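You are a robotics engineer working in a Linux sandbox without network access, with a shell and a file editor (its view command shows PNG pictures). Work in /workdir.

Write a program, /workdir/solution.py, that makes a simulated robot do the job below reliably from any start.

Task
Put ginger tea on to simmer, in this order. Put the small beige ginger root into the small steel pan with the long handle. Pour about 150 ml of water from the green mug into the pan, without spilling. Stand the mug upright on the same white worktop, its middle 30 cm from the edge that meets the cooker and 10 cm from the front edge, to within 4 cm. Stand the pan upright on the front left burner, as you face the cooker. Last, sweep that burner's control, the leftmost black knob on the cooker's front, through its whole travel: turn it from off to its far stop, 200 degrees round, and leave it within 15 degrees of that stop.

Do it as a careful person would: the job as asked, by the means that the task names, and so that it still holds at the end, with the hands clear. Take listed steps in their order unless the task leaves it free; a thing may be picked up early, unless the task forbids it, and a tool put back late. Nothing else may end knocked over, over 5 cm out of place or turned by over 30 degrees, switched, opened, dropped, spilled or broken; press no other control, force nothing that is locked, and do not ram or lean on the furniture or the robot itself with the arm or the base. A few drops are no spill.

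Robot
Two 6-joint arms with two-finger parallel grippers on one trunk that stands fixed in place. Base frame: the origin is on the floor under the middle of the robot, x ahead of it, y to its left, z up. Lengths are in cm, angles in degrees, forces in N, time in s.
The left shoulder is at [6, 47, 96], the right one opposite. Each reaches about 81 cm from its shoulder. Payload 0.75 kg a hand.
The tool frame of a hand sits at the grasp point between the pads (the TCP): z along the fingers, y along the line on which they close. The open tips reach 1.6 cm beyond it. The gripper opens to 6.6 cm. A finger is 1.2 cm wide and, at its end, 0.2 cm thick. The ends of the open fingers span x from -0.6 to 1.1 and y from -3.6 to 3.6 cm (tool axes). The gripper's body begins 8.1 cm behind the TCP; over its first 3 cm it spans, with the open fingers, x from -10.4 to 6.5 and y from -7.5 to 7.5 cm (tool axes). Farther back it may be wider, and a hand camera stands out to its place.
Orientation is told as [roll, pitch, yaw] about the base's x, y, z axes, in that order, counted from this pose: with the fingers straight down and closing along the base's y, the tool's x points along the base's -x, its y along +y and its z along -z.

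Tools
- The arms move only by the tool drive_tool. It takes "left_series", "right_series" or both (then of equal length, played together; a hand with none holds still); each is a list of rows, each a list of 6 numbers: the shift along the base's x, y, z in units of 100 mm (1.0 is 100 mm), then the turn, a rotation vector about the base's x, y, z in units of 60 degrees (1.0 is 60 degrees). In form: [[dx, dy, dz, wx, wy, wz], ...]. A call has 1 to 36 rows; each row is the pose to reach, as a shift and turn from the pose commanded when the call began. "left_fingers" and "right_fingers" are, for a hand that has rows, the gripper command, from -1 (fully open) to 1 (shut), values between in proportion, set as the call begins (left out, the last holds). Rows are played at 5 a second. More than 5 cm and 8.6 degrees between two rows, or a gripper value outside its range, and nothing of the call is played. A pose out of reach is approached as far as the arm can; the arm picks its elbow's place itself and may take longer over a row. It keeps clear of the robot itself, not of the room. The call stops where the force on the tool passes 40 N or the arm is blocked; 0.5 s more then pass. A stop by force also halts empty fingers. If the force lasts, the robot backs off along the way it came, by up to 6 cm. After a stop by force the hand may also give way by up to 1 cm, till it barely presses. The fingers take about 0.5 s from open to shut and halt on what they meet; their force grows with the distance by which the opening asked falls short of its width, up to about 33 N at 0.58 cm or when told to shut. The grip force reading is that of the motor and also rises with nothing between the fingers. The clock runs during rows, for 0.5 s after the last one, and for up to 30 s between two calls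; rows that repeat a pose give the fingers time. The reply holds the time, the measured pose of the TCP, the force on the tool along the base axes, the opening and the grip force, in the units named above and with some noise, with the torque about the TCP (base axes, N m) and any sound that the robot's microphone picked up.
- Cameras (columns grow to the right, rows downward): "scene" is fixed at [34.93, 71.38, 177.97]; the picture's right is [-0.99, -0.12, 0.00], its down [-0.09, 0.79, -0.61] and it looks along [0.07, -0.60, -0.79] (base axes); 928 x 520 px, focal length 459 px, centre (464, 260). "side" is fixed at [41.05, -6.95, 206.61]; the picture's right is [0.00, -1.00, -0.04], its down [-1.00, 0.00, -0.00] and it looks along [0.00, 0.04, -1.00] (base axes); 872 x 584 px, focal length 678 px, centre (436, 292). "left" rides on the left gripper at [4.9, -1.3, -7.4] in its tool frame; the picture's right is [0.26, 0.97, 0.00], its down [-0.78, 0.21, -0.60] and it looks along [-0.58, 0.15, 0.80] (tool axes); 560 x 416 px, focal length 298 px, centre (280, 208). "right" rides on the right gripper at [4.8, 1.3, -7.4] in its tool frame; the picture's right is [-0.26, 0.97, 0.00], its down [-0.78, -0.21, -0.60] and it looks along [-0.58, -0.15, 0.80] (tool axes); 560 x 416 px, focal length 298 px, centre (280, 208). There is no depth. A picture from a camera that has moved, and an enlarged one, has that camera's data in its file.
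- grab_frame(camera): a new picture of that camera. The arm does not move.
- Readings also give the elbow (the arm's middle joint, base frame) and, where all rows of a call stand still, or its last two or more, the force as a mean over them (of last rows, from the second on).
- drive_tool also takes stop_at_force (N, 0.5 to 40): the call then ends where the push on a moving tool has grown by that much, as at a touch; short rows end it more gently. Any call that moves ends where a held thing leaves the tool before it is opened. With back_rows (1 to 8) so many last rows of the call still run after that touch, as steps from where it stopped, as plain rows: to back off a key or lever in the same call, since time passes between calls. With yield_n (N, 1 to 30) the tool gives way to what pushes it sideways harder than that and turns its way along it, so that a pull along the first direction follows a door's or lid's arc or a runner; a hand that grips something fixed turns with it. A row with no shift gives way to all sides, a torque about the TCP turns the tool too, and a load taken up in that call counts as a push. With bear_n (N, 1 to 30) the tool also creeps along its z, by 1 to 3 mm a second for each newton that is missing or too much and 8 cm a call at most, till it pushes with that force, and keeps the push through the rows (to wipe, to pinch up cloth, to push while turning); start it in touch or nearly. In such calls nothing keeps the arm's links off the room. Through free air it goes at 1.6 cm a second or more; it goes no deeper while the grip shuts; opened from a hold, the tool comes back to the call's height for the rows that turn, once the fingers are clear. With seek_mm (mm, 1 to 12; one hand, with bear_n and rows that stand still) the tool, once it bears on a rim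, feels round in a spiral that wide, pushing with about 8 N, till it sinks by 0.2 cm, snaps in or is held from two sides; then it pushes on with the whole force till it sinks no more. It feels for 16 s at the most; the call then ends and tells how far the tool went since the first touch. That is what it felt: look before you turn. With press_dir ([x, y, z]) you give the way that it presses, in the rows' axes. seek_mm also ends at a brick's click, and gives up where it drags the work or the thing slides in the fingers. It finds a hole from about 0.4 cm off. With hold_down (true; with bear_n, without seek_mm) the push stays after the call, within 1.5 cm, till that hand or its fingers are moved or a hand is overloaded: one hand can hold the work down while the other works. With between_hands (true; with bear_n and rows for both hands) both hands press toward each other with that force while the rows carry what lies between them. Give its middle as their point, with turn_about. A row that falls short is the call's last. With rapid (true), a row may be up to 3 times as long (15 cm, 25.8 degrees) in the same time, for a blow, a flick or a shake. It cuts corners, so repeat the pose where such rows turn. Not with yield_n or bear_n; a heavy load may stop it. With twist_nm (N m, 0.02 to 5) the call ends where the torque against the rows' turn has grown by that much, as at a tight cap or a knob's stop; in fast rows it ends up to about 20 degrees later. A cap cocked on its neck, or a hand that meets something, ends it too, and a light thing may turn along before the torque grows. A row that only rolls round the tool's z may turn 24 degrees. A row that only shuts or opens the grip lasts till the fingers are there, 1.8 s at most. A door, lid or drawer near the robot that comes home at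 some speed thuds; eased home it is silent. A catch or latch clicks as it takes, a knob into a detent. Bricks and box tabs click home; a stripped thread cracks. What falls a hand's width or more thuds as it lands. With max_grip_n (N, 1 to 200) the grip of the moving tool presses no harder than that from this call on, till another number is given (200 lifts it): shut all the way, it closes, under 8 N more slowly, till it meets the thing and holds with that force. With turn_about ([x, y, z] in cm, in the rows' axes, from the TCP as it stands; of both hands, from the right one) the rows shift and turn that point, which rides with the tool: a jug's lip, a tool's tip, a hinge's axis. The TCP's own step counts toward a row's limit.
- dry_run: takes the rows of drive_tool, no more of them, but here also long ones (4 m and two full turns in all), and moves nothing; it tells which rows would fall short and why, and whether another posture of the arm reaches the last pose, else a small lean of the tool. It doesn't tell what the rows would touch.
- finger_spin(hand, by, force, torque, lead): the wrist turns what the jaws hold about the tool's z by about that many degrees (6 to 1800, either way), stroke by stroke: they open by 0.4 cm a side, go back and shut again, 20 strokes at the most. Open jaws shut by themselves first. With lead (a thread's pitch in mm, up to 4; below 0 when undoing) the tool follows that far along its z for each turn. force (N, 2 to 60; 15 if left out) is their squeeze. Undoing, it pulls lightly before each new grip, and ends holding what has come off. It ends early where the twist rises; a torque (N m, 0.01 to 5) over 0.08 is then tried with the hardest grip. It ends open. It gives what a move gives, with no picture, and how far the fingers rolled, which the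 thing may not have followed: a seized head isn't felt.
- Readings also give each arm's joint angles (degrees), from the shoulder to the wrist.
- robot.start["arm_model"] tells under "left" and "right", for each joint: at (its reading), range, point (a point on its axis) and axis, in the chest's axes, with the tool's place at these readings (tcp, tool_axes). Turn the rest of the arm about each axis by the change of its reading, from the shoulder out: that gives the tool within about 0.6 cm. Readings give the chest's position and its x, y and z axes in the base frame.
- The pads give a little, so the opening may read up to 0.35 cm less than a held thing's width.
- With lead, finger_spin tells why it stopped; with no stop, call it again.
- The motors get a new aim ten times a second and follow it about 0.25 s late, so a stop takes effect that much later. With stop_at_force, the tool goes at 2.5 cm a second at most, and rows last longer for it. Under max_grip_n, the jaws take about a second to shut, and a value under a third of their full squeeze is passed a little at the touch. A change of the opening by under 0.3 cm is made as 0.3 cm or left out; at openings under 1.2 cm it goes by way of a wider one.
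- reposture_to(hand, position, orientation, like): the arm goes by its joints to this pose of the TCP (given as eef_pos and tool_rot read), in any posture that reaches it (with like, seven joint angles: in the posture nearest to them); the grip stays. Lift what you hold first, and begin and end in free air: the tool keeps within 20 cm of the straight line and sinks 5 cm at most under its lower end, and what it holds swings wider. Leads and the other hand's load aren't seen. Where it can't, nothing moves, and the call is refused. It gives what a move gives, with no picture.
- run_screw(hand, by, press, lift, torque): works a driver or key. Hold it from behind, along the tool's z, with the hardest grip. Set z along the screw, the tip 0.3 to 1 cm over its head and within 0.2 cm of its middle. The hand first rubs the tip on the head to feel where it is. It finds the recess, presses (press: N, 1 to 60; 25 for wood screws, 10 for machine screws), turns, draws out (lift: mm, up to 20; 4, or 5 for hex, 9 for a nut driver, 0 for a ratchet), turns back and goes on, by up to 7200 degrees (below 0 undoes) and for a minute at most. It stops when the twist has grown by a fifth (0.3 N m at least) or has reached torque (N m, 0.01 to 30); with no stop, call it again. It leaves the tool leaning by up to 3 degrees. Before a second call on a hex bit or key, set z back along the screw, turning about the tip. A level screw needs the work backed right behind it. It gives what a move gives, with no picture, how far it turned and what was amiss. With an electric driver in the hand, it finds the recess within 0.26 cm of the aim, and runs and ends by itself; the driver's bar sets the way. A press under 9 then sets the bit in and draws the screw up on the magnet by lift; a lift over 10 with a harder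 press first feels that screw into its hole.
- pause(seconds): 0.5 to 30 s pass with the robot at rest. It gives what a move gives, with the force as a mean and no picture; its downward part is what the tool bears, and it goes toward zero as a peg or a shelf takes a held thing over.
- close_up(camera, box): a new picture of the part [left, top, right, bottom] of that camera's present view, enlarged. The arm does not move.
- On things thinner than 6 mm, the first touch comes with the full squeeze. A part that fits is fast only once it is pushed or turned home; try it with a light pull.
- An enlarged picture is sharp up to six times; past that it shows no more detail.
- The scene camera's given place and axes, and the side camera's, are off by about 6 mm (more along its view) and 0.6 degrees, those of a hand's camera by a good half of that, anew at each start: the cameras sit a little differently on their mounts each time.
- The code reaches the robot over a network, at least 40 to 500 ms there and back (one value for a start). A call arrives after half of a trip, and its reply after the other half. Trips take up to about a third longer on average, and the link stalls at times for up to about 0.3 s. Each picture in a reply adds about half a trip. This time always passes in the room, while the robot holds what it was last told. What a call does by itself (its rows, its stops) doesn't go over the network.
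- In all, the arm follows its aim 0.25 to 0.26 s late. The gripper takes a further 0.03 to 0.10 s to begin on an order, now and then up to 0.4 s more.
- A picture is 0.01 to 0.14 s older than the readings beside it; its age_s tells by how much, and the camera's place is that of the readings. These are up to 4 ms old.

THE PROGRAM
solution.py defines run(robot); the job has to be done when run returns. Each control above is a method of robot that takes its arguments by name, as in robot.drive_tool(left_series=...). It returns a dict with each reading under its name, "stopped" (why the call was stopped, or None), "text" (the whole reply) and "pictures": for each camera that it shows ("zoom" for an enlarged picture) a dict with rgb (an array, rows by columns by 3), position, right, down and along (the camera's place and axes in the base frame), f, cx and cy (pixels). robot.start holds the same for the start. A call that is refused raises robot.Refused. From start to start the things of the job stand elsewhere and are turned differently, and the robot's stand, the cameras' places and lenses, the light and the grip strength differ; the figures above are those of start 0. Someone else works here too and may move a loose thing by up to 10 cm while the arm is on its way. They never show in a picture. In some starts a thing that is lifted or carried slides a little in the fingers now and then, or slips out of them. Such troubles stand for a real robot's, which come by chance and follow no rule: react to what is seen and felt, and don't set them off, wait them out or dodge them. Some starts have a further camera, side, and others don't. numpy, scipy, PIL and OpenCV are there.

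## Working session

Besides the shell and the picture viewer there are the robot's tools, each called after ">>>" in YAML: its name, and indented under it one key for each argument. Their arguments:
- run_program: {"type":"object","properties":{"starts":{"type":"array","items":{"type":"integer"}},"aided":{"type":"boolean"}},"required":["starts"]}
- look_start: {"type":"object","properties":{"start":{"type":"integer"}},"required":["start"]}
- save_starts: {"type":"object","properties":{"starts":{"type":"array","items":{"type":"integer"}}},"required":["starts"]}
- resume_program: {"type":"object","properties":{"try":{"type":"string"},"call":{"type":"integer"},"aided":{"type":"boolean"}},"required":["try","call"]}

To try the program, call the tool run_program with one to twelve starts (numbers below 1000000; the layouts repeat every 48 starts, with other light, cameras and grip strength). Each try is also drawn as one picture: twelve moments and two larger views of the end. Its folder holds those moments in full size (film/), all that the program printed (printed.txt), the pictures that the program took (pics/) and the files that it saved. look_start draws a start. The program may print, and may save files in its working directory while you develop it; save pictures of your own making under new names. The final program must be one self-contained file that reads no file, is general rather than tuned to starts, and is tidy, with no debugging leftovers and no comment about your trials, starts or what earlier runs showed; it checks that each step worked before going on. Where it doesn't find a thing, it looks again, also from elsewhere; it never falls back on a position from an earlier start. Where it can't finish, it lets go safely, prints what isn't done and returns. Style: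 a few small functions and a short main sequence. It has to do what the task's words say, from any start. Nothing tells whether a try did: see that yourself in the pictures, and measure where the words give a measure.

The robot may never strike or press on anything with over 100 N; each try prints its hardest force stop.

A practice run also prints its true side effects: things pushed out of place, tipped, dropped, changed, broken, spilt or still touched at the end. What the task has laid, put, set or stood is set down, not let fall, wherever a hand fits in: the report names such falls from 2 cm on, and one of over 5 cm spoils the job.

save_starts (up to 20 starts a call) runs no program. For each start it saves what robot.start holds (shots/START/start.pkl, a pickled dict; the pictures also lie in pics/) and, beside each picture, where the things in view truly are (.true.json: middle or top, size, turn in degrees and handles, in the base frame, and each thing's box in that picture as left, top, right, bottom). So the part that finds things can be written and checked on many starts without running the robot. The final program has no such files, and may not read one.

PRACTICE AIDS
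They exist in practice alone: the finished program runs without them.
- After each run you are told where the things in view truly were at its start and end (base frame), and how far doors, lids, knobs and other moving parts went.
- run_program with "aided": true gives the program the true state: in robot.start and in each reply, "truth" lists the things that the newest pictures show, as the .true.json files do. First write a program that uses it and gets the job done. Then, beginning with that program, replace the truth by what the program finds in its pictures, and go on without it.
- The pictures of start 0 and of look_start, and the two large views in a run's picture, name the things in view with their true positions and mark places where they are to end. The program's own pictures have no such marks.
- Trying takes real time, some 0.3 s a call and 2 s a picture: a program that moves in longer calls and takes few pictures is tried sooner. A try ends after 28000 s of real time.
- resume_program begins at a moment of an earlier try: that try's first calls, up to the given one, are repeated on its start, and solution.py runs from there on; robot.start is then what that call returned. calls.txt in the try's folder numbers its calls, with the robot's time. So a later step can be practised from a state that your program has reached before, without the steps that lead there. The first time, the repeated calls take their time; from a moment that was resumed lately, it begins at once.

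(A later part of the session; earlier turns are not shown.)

```bash
cd /workdir; ls; ls src dev runs; wc -l src/*.py dev/x.py dev/*.sh; cat dev/mk.sh
```

```text
__pycache__
dev
pics
runs
shots
solution.py
src
start0
dev:
a.png
b.png
common.py
e1.py
e10.py
e11.py
e2.py
e3.py
e4.py
e5.py
e6.py
e7.py
e8.py
e9.py
level.py
lib0.py
list.py
list2.py
mk.sh
o1.txt
o2.txt
pv.py
sub.py
t1.py
t2.py
t3.py
t4.py
t5.py
v.py
x.py

runs:
004_start0
005_start4
005_start6
006_start4
007_start4
008_start6
009_start4
010_start4
011_start6
012_start6
013_start6
014_start0
014_start3
015_start4
016_start4
017_start4

src:
a_geom.py
b_view.py
c_models.py
d_arm.py
e_find.py
f_kitchen.py
h_mug.py
k_knob.py
   76 src/a_geom.py
  235 src/b_view.py
  130 src/c_models.py
  178 src/d_arm.py
   29 src/e_find.py
   59 src/f_kitchen.py
  125 src/h_mug.py
   58 src/k_knob.py
   50 dev/x.py
    5 dev/mk.sh
  945 total
#!/bin/bash
# mk.sh exp.py : src/[a-y]_*.py + dev/x.py + exp ; no argument: the final program
cd /workdir
if [ $# -eq 0 ]; then cat src/[a-z]_*.py > solution.py; else cat src/[a-y]_*.py dev/x.py "$@" > solution.py; fi
python3 -m py_compile solution.py && echo built
```

```bash
cd /workdir; cat src/a_geom.py src/b_view.py
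```

```text
"""Ginger tea: ginger into the pan, water from the mug, mug aside, pan on the burner, knob round.

Lengths are in cm, angles in degrees, places in the robot's base frame.
"""
import copy
from collections import namedtuple
from itertools import chain

import cv2
import numpy as np
from scipy import ndimage
from scipy.spatial import cKDTree
from scipy.spatial.transform import Rotation

X, Y, Z = np.eye(3)
FINGERS_DOWN = np.diag([-1.0, 1.0, -1.0])

SHOULDERS = {"left": np.array([6.0, 47.0, 96.0]), "right": np.array([6.0, -47.0, 96.0])}
UPPER_ARM, FOREARM, HAND_LENGTH, ELBOW_OFFSET = 30.6, 30.0, 20.0, 11.25
JOINT_RANGE = np.array([(-175, 175), (-104, 70), (0, 0), (2, 178), (-175, 175), (-105, 126), (-175, 175)])

WORKTOP_Z, CLEAR_Z = 91.4, 108.0
MUG_RADIUS, MUG_BORE, MUG_HEIGHT, MUG_DEPTH = 3.87, 3.48, 9.5, 8.75
PAN_RADIUS, PAN_HEIGHT = 6.8, 6.9
DIAL_RADIUS, KNOB_TRAVEL = 3.1, 200


# ---------------------------------------------------------------- geometry

def norm(v):
    return np.linalg.norm(v, axis=-1)


def unit(v):
    v = np.asarray(v, float)
    return v / norm(v)[..., None]


def heading(angle):
    """Level unit vector(s) at this angle from the base's x axis."""
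    a = np.radians(angle)
    return np.stack([np.cos(a), np.sin(a), np.zeros_like(a)], -1)


def bearing(v):
    return np.degrees(np.arctan2(v[1], v[0]))


def wrap(angle):
    return (angle + 180) % 360 - 180


def turn(vector):
    """Rotation matrix of a rotation vector."""
    return Rotation.from_rotvec(vector, degrees=True).as_matrix()


def turn_of(matrix):
    return Rotation.from_matrix(matrix).as_rotvec(degrees=True)


def angle_between(a, b):
    return np.degrees(np.arccos(np.clip(unit(a) @ unit(b), -1, 1)))


def tool_axes(along, closing):
    z = unit(along)
    y = unit(closing - z * (closing @ z))
    return np.column_stack([np.cross(y, z), y, z])


def aim(course, dip):
    """Tool axes that point along a course, dipped below level, the jaws closing level."""
    d = np.radians(dip)
    return tool_axes(heading(course) * np.cos(d) - Z * np.sin(d), heading(course + 90))


# ---------------------------------------------------------------- pictures

class View:
    """A picture with its camera; `hidden` marks the pixels that the hand's own fingers cover."""

    def __init__(self, picture):
        self.rgb = np.asarray(picture["rgb"], np.float32)
        self.eye = np.array(picture["position"], float)
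        self.axes = np.array([picture[k] for k in ("right", "down", "along")], float)
        self.f, self.centre = picture["f"], np.array([picture["cx"], picture["cy"]], float)
        self.size = np.array(self.rgb.shape[1::-1])
        self.hidden = np.zeros(self.rgb.shape[:2], np.uint8)
        self.maps = {}

    def project(self, points):
        c = (points - self.eye) @ self.axes.T
        return self.centre + self.f * c[..., :2] / np.maximum(c[..., 2:], 0.05)

    def rays(self, pixels):
        return unit((pixels - self.centre) / self.f @ self.axes[:2] + self.axes[2])

    def scale(self, points):
        """Pixels to the cm at these points."""
        return self.f / np.maximum((points - self.eye) @ self.axes[2], 1.0)

    def box(self, place, radius):
        """A part of the picture, of the picture's shape, that holds this much round a place."""
        half = np.minimum(radius * self.scale(place) * self.size / self.size[1], self.size / 2)
        middle = np.clip(self.project(place), half, self.size - half)
        return np.r_[middle - half, middle + half].round().astype(int).tolist()

    def shows(self, pixels):
        inside = np.all((pixels > 1) & (pixels < self.size - 1), -1)
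        u, v = np.moveaxis(np.clip(pixels, 0, self.size - 1).astype(int), -1, 0)
        return inside & (self.hidden[v, u] == 0)

    def read(self, quality, pixels):
        """How green, dark, ... the picture is at these pixels, for the light that falls there."""
        if quality not in self.maps:
            light = cv2.blur(self.rgb.mean(2), (61, 61)) + 25
            self.maps[quality] = QUALITIES[quality](*np.moveaxis(cv2.GaussianBlur(self.rgb, (0, 0), 0.7), -1, 0)) / light
        at = [pixels[..., 1] - 0.5, pixels[..., 0] - 0.5]
        return ndimage.map_coordinates(self.maps[quality], at, order=1, mode="nearest")

    def without_cooker(self, corner):
        """The same view with all to the right of the worktop hidden."""
        view = copy.copy(self)
        rays = self.rays(np.dstack(np.meshgrid(*(np.arange(n) + 0.5 for n in self.size))))
        beside = self.eye[1] + rays[..., 1] * (corner[2] - self.eye[2]) / np.minimum(rays[..., 2], -1e-3)
        view.hidden = self.hidden | (beside < corner[1] + 0.8)
        return view

    def hide_fingers(self, tcp, axes, opening):
        ribs = [(1.8, -0.8, 0.8, -0.15, 0.45), (-3.5, -3.5, 2.3, 0.2, 2.7), (-5.5, -4.6, 3.1, 0.4, 3.1),
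                (-7.0, -4.6, 3.0, 0.5, 3.1)]
        for side in (-1, 1):
            corners = np.array([(x, side * (opening / 2 + y), z)
                                for z, *box in ribs for x in box[:2] for y in box[2:]])
            outline = self.project(tcp + corners @ axes.T).clip(-5000, 5000).astype(np.int32)
            cv2.fillConvexPoly(self.hidden, cv2.convexHull(outline), 1)
        smooth = cv2.medianBlur(self.rgb.astype(np.uint8), 5).astype(float)
        grey = (smooth.max(2) < 150) & (np.ptp(smooth, axis=2) < 12 + 0.33 * smooth.max(2))
        self.hidden = cv2.dilate(cv2.dilate(self.hidden, np.ones((9, 9))) & grey, np.ones((9, 9)))

    def rotate(self, rotation, pivot):
        self.eye = pivot + rotation @ (self.eye - pivot)
        self.axes = self.axes @ rotation.T


QUALITIES = {
    "green": lambda r, g, b: 3 * np.maximum(g - r, -0.1 * g),
    "dark": lambda r, g, b: -0.45 * (r + g + b),
    "tan": lambda r, g, b: 2.5 * (0.8 * r - b),
    "wet": lambda r, g, b: 2 * b - 3 * r,
    "white": lambda r, g, b: 1.3 * np.minimum(np.minimum(r, g), b),
}


def squaring_turn(view, doubt):
    """The rotation that makes the room's straight edges in a view run along the base axes."""
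    grey = np.sqrt(view.rgb.mean(2) * 255).astype(np.uint8)
    found = cv2.createLineSegmentDetector().detect(grey)[0]
    if found is None:
        return np.eye(3)
    ends = found.reshape(-1, 2, 2) + 0.5
    length = norm(ends[:, 1] - ends[:, 0])
    keep = (length > 12) & view.shows(ends.mean(1))
    if keep.sum() < 5:
        return np.eye(3)
    rays, length = view.rays(ends[keep]), length[keep]
    normals = unit(np.cross(rays[:, 0], rays[:, 1]))
    noise = np.hypot(0.5 / length, 0.004)[:, None] * np.sqrt(1 - unit(rays.sum(1)) ** 2).clip(0.2)
    doubt = np.radians(doubt)
    steps = np.linspace(-2.4, 2.4, 15) * doubt
    tries = np.stack(np.meshgrid(steps, steps, steps), -1).reshape(-1, 3)
    misses = (normals + np.cross(tries[:, None], normals)) / (noise + 0.17 * doubt)
    votes = np.exp(-0.5 * (misses ** 2).min(2)) @ np.minimum(length, 80)
    best = Rotation.from_rotvec(tries[np.argmax(votes * np.exp(-0.02 * (norm(tries) / doubt) ** 2))])
    each = np.arange(len(normals))
    for width in (4, 3, 3, 2, 1.5, 1.5, 1.5):
        n = best.apply(normals)
        axis = np.abs(n / noise).argmin(1)
        miss = (n / noise)[each, axis]
        slope = np.cross(n, np.eye(3)[axis]) / noise[each, axis, None]
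        weighted = slope.T / (1 + (miss / width) ** 2) ** 2
        step = np.linalg.solve(weighted @ slope + np.eye(3) / doubt ** 2,
                               weighted @ miss + best.as_rotvec() / doubt ** 2)
        best = Rotation.from_rotvec(-step) * best
    return best.as_matrix()


# ---------------------------------------------------------------- fitting outlines to pictures
# A pose is [x, y, z, yaw, lean about x, lean about y]. A model takes the camera's place in the
# thing's own frame and gives the edges seen from there.

Edge = namedtuple("Edge", "points inward seen quality")


def axes_of(pose):
    return turn([pose[4], pose[5], 0]) @ turn(Z * pose[3])


def pose_of(place, axes):
    swing = np.cross(Z, axes[:, 2])
    lean = swing / max(norm(swing), 1e-9) * angle_between(Z, axes[:, 2])
    return np.r_[place, bearing(turn(-lean) @ axes[:, 0]), lean[:2]]


def curve_edge(points, inward, eye, quality, seen=True):
    """An edge along a curve; the quality is higher on the side that `inward` points to."""
    across = unit(np.cross(np.gradient(points, axis=0), points - eye))
    across *= np.where((across * inward).sum(1) < 0, -1, 1)[:, None]
    return Edge(points, across, np.broadcast_to(seen, len(points)), quality)


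def bar_edges(spine, half_width, half_depth, eye, quality):
    """Both sides of a bar of oval section whose spine lies in the x-z plane."""
    along = unit(np.gradient(spine, axis=0))
    across = unit(np.cross(along, spine - eye))
    reach = np.hypot(half_width * across[:, 1], half_depth * (across * np.cross(along, Y)).sum(1))
    return [Edge(spine + s * reach[:, None] * across, -s * across, np.ones(len(spine), bool), quality)
            for s in (1, -1)]


def resample(table, count):
    table = np.array(table, float)
    at = np.linspace(0, len(table) - 1, count)
    return np.column_stack([np.interp(at, np.arange(len(table)), column) for column in table.T])


def placed_edges(view, model, pose):
    axes = axes_of(pose)
    return [Edge(pose[:3] + e.points @ axes.T, e.inward @ axes.T, e.seen, e.quality)
            for e in model((view.eye - pose[:3]) @ axes)]


def contrast(view, model, pose, shifts, margin):
    """For each shift of the pose, how plainly the picture shows the model's outline (at most 1)."""
    total, count, expected = 0, 0, 0
    for edge in placed_edges(view, model, pose):
        points, step = edge.points[edge.seen] + shifts[:, None], margin * edge.inward[edge.seen]
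        inner, outer = view.project(points + step), view.project(points - step)
        rise = view.read(edge.quality.strip("~"), inner) - view.read(edge.quality.strip("~"), outer)
        rise = 0.5 * np.tanh(np.abs(rise) * 3) if "~" in edge.quality else np.tanh(rise * 1.5)
        shown = view.shows(inner) & view.shows(outer)
        total, count, expected = total + (rise * shown).sum(1), count + shown.sum(1), expected + edge.seen.sum()
    return total / np.maximum(0.5 * (count + expected), 1)


def grid(reach, step):
    """Shifts of up to `reach` along x, y and z."""
    lines = [np.arange(-int(r / s), int(r / s) + 1) * s for r, s in zip(reach, np.broadcast_to(step, 3))]
    return np.stack(np.meshgrid(*lines), -1).reshape(-1, 3)


def candidates(view, model, pose, shifts, yaws, margin, count):
    """The best few, well apart, of all these shifts and turns of a pose."""
    poses = [pose + np.r_[0, 0, 0, yaw, 0, 0] for yaw in yaws]
    scores = np.array([contrast(view, model, p, shifts, margin) for p in poses])
    found = []
    for _ in range(count):
        i, j = np.unravel_index(scores.argmax(), scores.shape)
        found.append(poses[i] + np.r_[shifts[j], 0, 0, 0])
        scores[:, norm(shifts - shifts[j]) < 1.5] = -1
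    return found


def search(view, model, pose, shifts, yaws, margin):
    return candidates(view, model, pose, shifts, yaws, margin, 1)[0]


def edge_offsets(view, edge, reach):
    """How far inward of each point of an edge the picture has a step, and how clear that is."""
    offsets = np.linspace(-1.5, 1.5, 31) * reach
    pixels = view.project(edge.points[:, None] + offsets[:, None] * edge.inward[:, None])
    profile = view.read(edge.quality.strip("~"), pixels)
    width = np.clip(1.0 / np.median(view.scale(edge.points)) / (0.1 * reach), 1.2, 4)
    rise = ndimage.gaussian_filter1d(profile, width, order=1, mode="nearest") * width * 2.5
    rise = np.abs(rise) if "~" in edge.quality else rise
    peak = (rise * np.exp(-0.5 * (offsets / reach) ** 2))[:, 2:-2].argmax(1) + 2
    before, at, after = (rise[np.arange(len(peak)), peak + k] for k in (-1, 0, 1))
    exact = peak + np.clip(0.5 * (after - before) / np.maximum(2 * at - before - after, 1e-6), -1, 1)
    clear = np.clip((at - 0.05) / 0.15, 0, 1)
    return (exact - 15) * 0.1 * reach, clear, edge.seen & view.shows(pixels[:, 10:21]).all(1)


def fit(views, model, pose, doubt, reach=0.8):
    """Settles a pose on the edges in the views. Gives it with the share of the outline that agrees."""
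    start, doubt = np.array(pose, float), np.array(doubt, float)
    pose, free = start.copy(), np.flatnonzero(doubt)
    for reach in reach * np.array([1, 1, 0.7, 0.5, 0.35, 0.25, 0.25]):
        slopes, misses, weights, counted, seen = [], [], [], [], 0
        for view in views:
            edges = placed_edges(view, model, pose)
            nudged = [placed_edges(view, model, pose + 0.01 * np.eye(6)[k]) for k in free]
            for i, edge in enumerate(edges):
                near = max(reach, 2 / np.median(view.scale(edge.points)))
                miss, clear, shown = edge_offsets(view, edge, near)
                slopes.append(np.column_stack([((n[i].points - edge.points) * edge.inward).sum(1) * 100
                                               for n in nudged]))
                misses.append(miss)
                weights.append(clear * shown / (1 + (2 * miss / near) ** 2) ** 2)
                counted.append(shown)
                seen += edge.seen.sum()
        slope, miss, weight = np.vstack(slopes), np.concatenate(misses), np.concatenate(weights)
        weighted, prior = slope.T * weight / 0.15 ** 2, 1 / doubt[free] ** 2
        pose[free] += np.linalg.solve(weighted @ slope + np.diag(prior),
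                                      weighted @ miss - prior * (pose - start)[free])
    return pose, weight.sum() / max(np.concatenate(counted).sum(), 0.5 * seen)


def best_fit(view, model, poses, doubt, reach):
    return max((fit([view], model, pose, doubt, reach) for pose in poses), key=lambda found: found[1])
```

```bash
cd /workdir; cat src/c_models.py src/d_arm.py
```

```text
# ---------------------------------------------------------------- the things' shapes

MUG_EAR = resample([(4.3, 0, 7.7), (5.3, 0, 8.05), (6.3, 0, 7.75), (6.95, 0, 6.8), (7.15, 0, 5.5),
                    (6.75, 0, 4.1), (6.0, 0, 3.0), (5.2, 0, 2.3), (4.3, 0, 1.95)], 17)
PAN_GRIP = resample([(9.4, 0, 5.5, 1.2), (11, 0, 5.95, 1.15), (13, 0, 6.5, 1.33), (15, 0, 7.1, 1.48),
                     (17, 0, 7.65, 1.52), (19, 0, 8.2, 1.5), (20.3, 0, 8.55, 1.4)], 22)


def before_cylinder(points, eye, radius, height):
    """Which points have an upright cylinder on their line of sight, before or behind them."""
    ray = points - eye
    nearest = -(ray[:, :2] @ eye[:2]) / (ray[:, :2] ** 2).sum(1)
    rise = np.where(np.abs(ray[:, 2]) < 1e-6, 1e-6, ray[:, 2])
    ends = np.sort(np.column_stack([-eye[2] / rise, (height - eye[2]) / rise]), 1)
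    t = np.clip(nearest, ends[:, 0], ends[:, 1])
    return norm(eye[:2] + t[:, None] * ray[:, :2]) < radius


def mug_body(eye):
    facing = bearing(eye)
    half = np.degrees(np.arccos(MUG_RADIUS / max(norm(eye[:2]), MUG_RADIUS + 0.1)))
    heights = np.linspace(1, MUG_HEIGHT - 0.5, 14)[:, None] * Z
    edges = [curve_edge(MUG_RADIUS * heading(a) + heights, -heading(a), eye, "green")
             for a in (facing - half, facing + half)]
    front = heading(facing + np.linspace(-0.9, 0.9, 20) * half)
    edges.append(curve_edge(3.8 * front + 0.35 * Z, Z, eye, "green"))
    if eye[2] > MUG_HEIGHT + 1.5:
        around = heading(facing + np.linspace(-180, 180, 36, endpoint=False))
        edges.append(curve_edge(3.75 * around + MUG_HEIGHT * Z, around, eye, "green"))
    else:
        edges.append(curve_edge(3.85 * front + (MUG_HEIGHT - 0.05) * Z, -Z, eye, "green"))
    return edges


def mug_ear(eye):
    return [e._replace(seen=~before_cylinder(e.points, eye, MUG_RADIUS + 0.2, MUG_HEIGHT))
            for e in bar_edges(MUG_EAR, 0.75, 0.45, eye, "green")]


def mug_model(eye):
    return mug_body(eye) + mug_ear(eye)


def pan_handle(eye):
    edges = bar_edges(PAN_GRIP[:, :3], PAN_GRIP[:, 3], 1.05, eye, "dark")
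    arc = np.radians(np.linspace(20, 160, 6))
    root = np.column_stack([9.1 - 0.25 * np.sin(arc), 1.1 * np.cos(arc), 5.4 + 0.9 * np.sin(arc)])
    return edges + [curve_edge(root, X, eye, "dark")]


def pan_bowl(eye, spout=0.0):
    angles = np.linspace(-180, 180, 48, endpoint=False)
    spout = spout * np.exp(-((angles + 90) / 17) ** 2)
    rim = (PAN_RADIUS + spout)[:, None] * heading(angles) + PAN_HEIGHT * Z
    far = heading(bearing(eye) + 180 + np.linspace(-70, 70, 16))
    floor = 6.1 * far + 0.5 * Z
    at_rim = floor + (eye - floor) * (PAN_HEIGHT - 0.5) / max(eye[2] - 0.5, 0.1)
    return [curve_edge(rim, -heading(angles), eye, "~dark"),
            curve_edge(floor, Z, eye, "~dark", norm(at_rim[:, :2]) < 6)]


def pan_model(eye):
    return pan_handle(eye) + pan_bowl(eye, spout=0.85)


def ginger_model(eye):
    around = heading(np.linspace(0, 360, 28, endpoint=False))
    radii, centre = np.array([3.2, 1.35, 1.05]), 1.05 * Z
    towards = unit((eye - centre) / radii)
    side = unit(np.cross(towards, X + 0.01 * Y))
    ring = around[:, :1] * side + around[:, 1:2] * np.cross(towards, side)
    return [curve_edge(centre + ring * radii, -ring * radii, eye, "tan")]


def corner_model(eye):
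    """The worktop's corner between its front edge and the cooker."""
    run = np.linspace(1, 32, 32)[:, None]
    slab = 2.9 * Z * (eye[0] < 0)
    return [curve_edge(run * X + 0.4 * Y, Y, eye, "white"), curve_edge(run * Y - slab, X + Z * (eye[0] < 0), eye, "white")]



def dial_model(eye):
    """The dial plate of a cooker knob; z is the knob's axis, x is up. Its foot is lost against a dark gap."""
    around = heading(np.linspace(-140, 140, 41))
    return [curve_edge(DIAL_RADIUS * around + 0.2 * Z, -around, eye, "dark")]


def mark_model(eye):
    """The yellow mark on a knob's bar."""
    line = np.linspace(0.6, 1.6, 12)[:, None] * X + 2.9 * Z
    return [curve_edge(line + 0.14 * s * Y, -s * Y, eye, "tan") for s in (1, -1)]


# ---------------------------------------------------------------- keeping clear

def block(xs, ys, zs):
    lines = [np.linspace(low, high, int((high - low) / 1.2) + 2) for low, high in (xs, ys, zs)]
    return np.stack(np.meshgrid(*lines), -1).reshape(-1, 3)


def tube(radius, low, high):
    return (radius * heading(np.arange(0, 360, 50 / radius)) + block((0, 0), (0, 0), (low, high))[:, None]).reshape(-1, 3)


def hand_cloud(opening):
    """Points on the gripper, in its tool frame."""
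    finger = np.vstack([block((-wide, wide + 0.2), (opening / 2, opening / 2 + thick), (z, z))
                        for z, wide, thick in resample([(1.6, 0.6, 0.2), (-2.4, 2, 1.8), (-6.4, 3, 2.7)], 9)])
    return np.vstack([finger, finger * [1, -1, 1], block((-3, 3), (-7.7, 7.7), (-11, -7.2)),
                      block((4, 6.5), (-2.4, 2.4), (-9.3, -6.8)), block((-10.4, -3), (-2.5, 2.5), (-14, -9)),
                      block((-3, 3), (-2.5, 2.5), (-20, -11))])


MUG_CLOUD = np.vstack([tube(MUG_RADIUS, 0, MUG_HEIGHT), MUG_EAR + 0.5 * X])
PAN_CLOUD = np.vstack([tube(PAN_RADIUS, 0, PAN_HEIGHT), block((-1, 1), (-7.6, -7.6), (PAN_HEIGHT, PAN_HEIGHT)),
                       block((7, 9), (-1, 1), (6.2, 6.2)), *(PAN_GRIP[:, :3] + [0, y, 1] for y in (-1.2, 0, 1.2))])


def placed(cloud, pose):
    return pose[:3] + cloud @ axes_of(pose).T


def rise_needed(cloud, obstacles, margin):
    """How far a cloud of points has to be raised to stay this far from obstacles that it comes down on."""
    tree = cKDTree(obstacles)
    rises = np.arange(16, -6, -0.25)
    blocked = next((rise for rise in rises if tree.query(cloud + rise * Z, distance_upper_bound=margin)[0].min() < margin), rises[-1])
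    return max(blocked + 0.25, WORKTOP_Z + margin - cloud[:, 2].min())


# ---------------------------------------------------------------- the arms

class Unfinished(Exception):
    """A step can't be done."""


def postures(side, place, axes):
    """Both sets of joint angles (wrist bent either way) that reach a pose; none if it is too far."""
    mirror = -1 if side == "left" else 1
    span = place - HAND_LENGTH * axes[:, 2] - SHOULDERS[side]
    reach = norm(span)
    if not 9 < reach < UPPER_ARM + FOREARM - 0.3:
        return []
    lift, fold = (np.degrees(np.arccos((a * a + reach * reach - b * b) / (2 * a * reach)))
                  for a, b in ((UPPER_ARM, FOREARM), (FOREARM, UPPER_ARM)))
    waist, lean = bearing(span), angle_between(Z, span)
    at_wrist = (turn(Z * waist) @ turn(Y * (lean + fold))).T @ axes
    bend = angle_between(Z, at_wrist[:, 2])
    first = bearing(at_wrist[:, 2])
    last = bearing((turn(Z * first) @ turn(Y * bend)).T @ at_wrist[:, 0])
    return [np.array([mirror * waist, lean - lift - ELBOW_OFFSET, 0, lift + fold + ELBOW_OFFSET,
                      mirror * wrap(first + flip), sign * bend, mirror * wrap(last + flip)])
            for flip, sign in ((0, 1), (180, -1))]


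def leeway(joints):
    """Degrees that the joint nearest to its stop has left."""
    return np.delete(np.minimum(joints - JOINT_RANGE[:, 0], JOINT_RANGE[:, 1] - joints), 2).min()


def wrist_ease(joints):
    return np.minimum(joints - JOINT_RANGE[:, 0], JOINT_RANGE[:, 1] - joints)[4:].min()


def in_reach(side, place, axes):
    stretch = norm(place - HAND_LENGTH * axes[:, 2] - SHOULDERS[side])
    return stretch < 58.5 and any(leeway(joints) > 5 for joints in postures(side, place, axes))


def first_in_reach(side, poses):
    for pose in poses:
        if in_reach(side, *pose):
            return pose
    raise Unfinished(f"the {side} arm can't reach")


def between(start, end, step, swing):
    """Poses from one to another, the last included, at most `step` and `swing` apart."""
    rotation = turn_of(end[1] @ start[1].T)
    count = int(np.ceil(max(norm(end[0] - start[0]) / step, norm(rotation) / swing, 1)))
    return [(start[0] + share * (end[0] - start[0]), turn(share * rotation) @ start[1])
            for share in np.arange(1, count + 1) / count]


class Hand:
    """An arm with its gripper and camera. `skew` is what the tool is truly turned beyond its reading."""

    def __init__(self, robot, side, readings):
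        self.robot, self.side, self.readings = robot, side, readings
        self.skew = np.eye(3)
        self.hold = None

    def call(self, control, **arguments):
        reply = getattr(self.robot, control)(**arguments)
        self.readings.update(reply)
        return reply

    def reading(self, name):
        return np.array(self.readings[f"{self.side}_{name}"], float)

    @property
    def place(self):
        return self.reading("eef_pos")

    @property
    def read_axes(self):
        return Rotation.from_euler("xyz", self.reading("tool_rot"), degrees=True).as_matrix() @ FINGERS_DOWN

    @property
    def axes(self):
        return self.read_axes @ self.skew

    @property
    def opening(self):
        return float(self.reading("grip_width"))

    def note_hold(self, pose):
        """Remembers how the thing at this pose sits in the hand."""
        self.hold = self.axes.T @ (pose[:3] - self.place), self.axes.T @ axes_of(pose)

    def held_pose(self, slip=np.eye(3)):
        return pose_of(self.place + self.axes @ slip @ self.hold[0], self.axes @ slip @ self.hold[1])

    def bringing(self, place, axes):
        """The tool's pose that has the held thing at this place, with these axes."""
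        tool = axes @ self.hold[1].T
        return place - tool @ self.hold[0], tool

    def play(self, poses, **options):
        """Plays poses as rows, from where the tool is. Tells whether they all ran."""
        place, axes = self.place, self.axes
        for first in range(0, len(poses), 36):
            part = poses[first:first + 36]
            rows = [np.r_[(p - place) / 10, turn_of(a @ axes.T) / 60].tolist() for p, a in part]
            if self.call("drive_tool", **{f"{self.side}_series": rows}, **options)["stopped"]:
                print('STOP', self.readings['stopped'])  #dbg
                return False
            if norm(turn_of(part[-1][1] @ self.axes.T)) > 6: print('SHORT', self.readings['text'][:200])  #dbg
            place, axes = part[-1]
        return True

    def move(self, place=None, axes=None, speed=12.0, within=None, **options):
        """Goes straight to a pose and, with `within`, makes up for sag till it is that near."""
        goal = (self.place if place is None else place, self.axes if axes is None else axes)
        for _ in range(4):
            poses = between((self.place, self.axes), goal, speed / 5, min(0.6 * speed, 8))
            if not self.play(poses + poses[-1:], **options):
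                return False
            if within is None or max(norm(goal[0] - self.place), norm(turn_of(goal[1] @ self.axes.T)) / 4) < within:
                break
        return True

    def swing_to(self, place, axes, like=None):
        """Goes through free air by the joints, into the posture that is farthest from their stops."""
        options = postures(self.side, place, axes @ self.skew.T)
        if like is None:
            like = max(options, key=wrist_ease)
        orientation = Rotation.from_matrix(axes @ self.skew.T @ FINGERS_DOWN).as_euler("xyz", degrees=True)
        return not self.call("reposture_to", hand=self.side, position=place.tolist(), orientation=orientation.tolist(),
                             like=like.tolist())["stopped"]

    def travel(self, place, axes, like=None):
        """Rises clear of the things on the worktop, crosses over, and comes down to a pose."""
        if self.place[2] < CLEAR_Z - 1:
            self.move(np.r_[self.place[:2], CLEAR_Z])
        self.swing_to(np.r_[place[:2], max(place[2], CLEAR_Z)], axes, like)
        return self.move(place, axes, within=0.6)

    def park(self):
        place = SHOULDERS[self.side] + [22, 0, 20]
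        if norm(self.place - place) > 4:
            self.travel(place, FINGERS_DOWN)

    def hover(self, target, distance, dip):
        """Has the camera look at a place from between the fingers, as steeply as the arm can, up to `dip`."""
        course = bearing(target - SHOULDERS[self.side])
        ahead = distance * np.array([-0.11, 0.12 if self.side == "left" else -0.12, 1])
        self.travel(*first_in_reach(self.side, [(target - aim(course, d) @ ahead, aim(course, d))
                                                for d in range(dip, 25, -3)]))

    def touch(self, direction, force, rows):
        """Creeps on until the tool bears lightly on something. Gives how far it went."""
        place = self.place
        self.play([(place, self.axes)] * rows, bear_n=force, press_dir=unit(direction).tolist())
        return (self.place - place) @ unit(direction)

    def fingers(self, opening, rows=3, **options):
        command = float(np.clip(1 - opening / 3.3, -1, 1))
        self.play([(self.place, self.axes)] * rows, **{f"{self.side}_fingers": command}, **options)
        return self.opening

    def close_up(self, view, place, radius):
        """An enlarged picture of what lies round a place in the view just taken."""
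        zoomed = View(self.call("close_up", camera=self.side, box=view.box(place, radius))["pictures"]["zoom"])
        zoomed.hide_fingers(self.place, self.read_axes, self.opening)
        zoomed.rotate(self.axes @ self.read_axes.T, self.place)
        return zoomed

    def look(self, level=True):
        """A picture of the hand's camera, set square by the room's edges."""
        view = View(self.call("grab_frame", camera=self.side)["pictures"][self.side])
        view.hide_fingers(self.place, self.read_axes, self.opening)
        if level:
            self.skew = self.read_axes.T @ squaring_turn(view, 3.0) @ self.read_axes
        view.rotate(self.axes @ self.read_axes.T, self.place)
        return view
```

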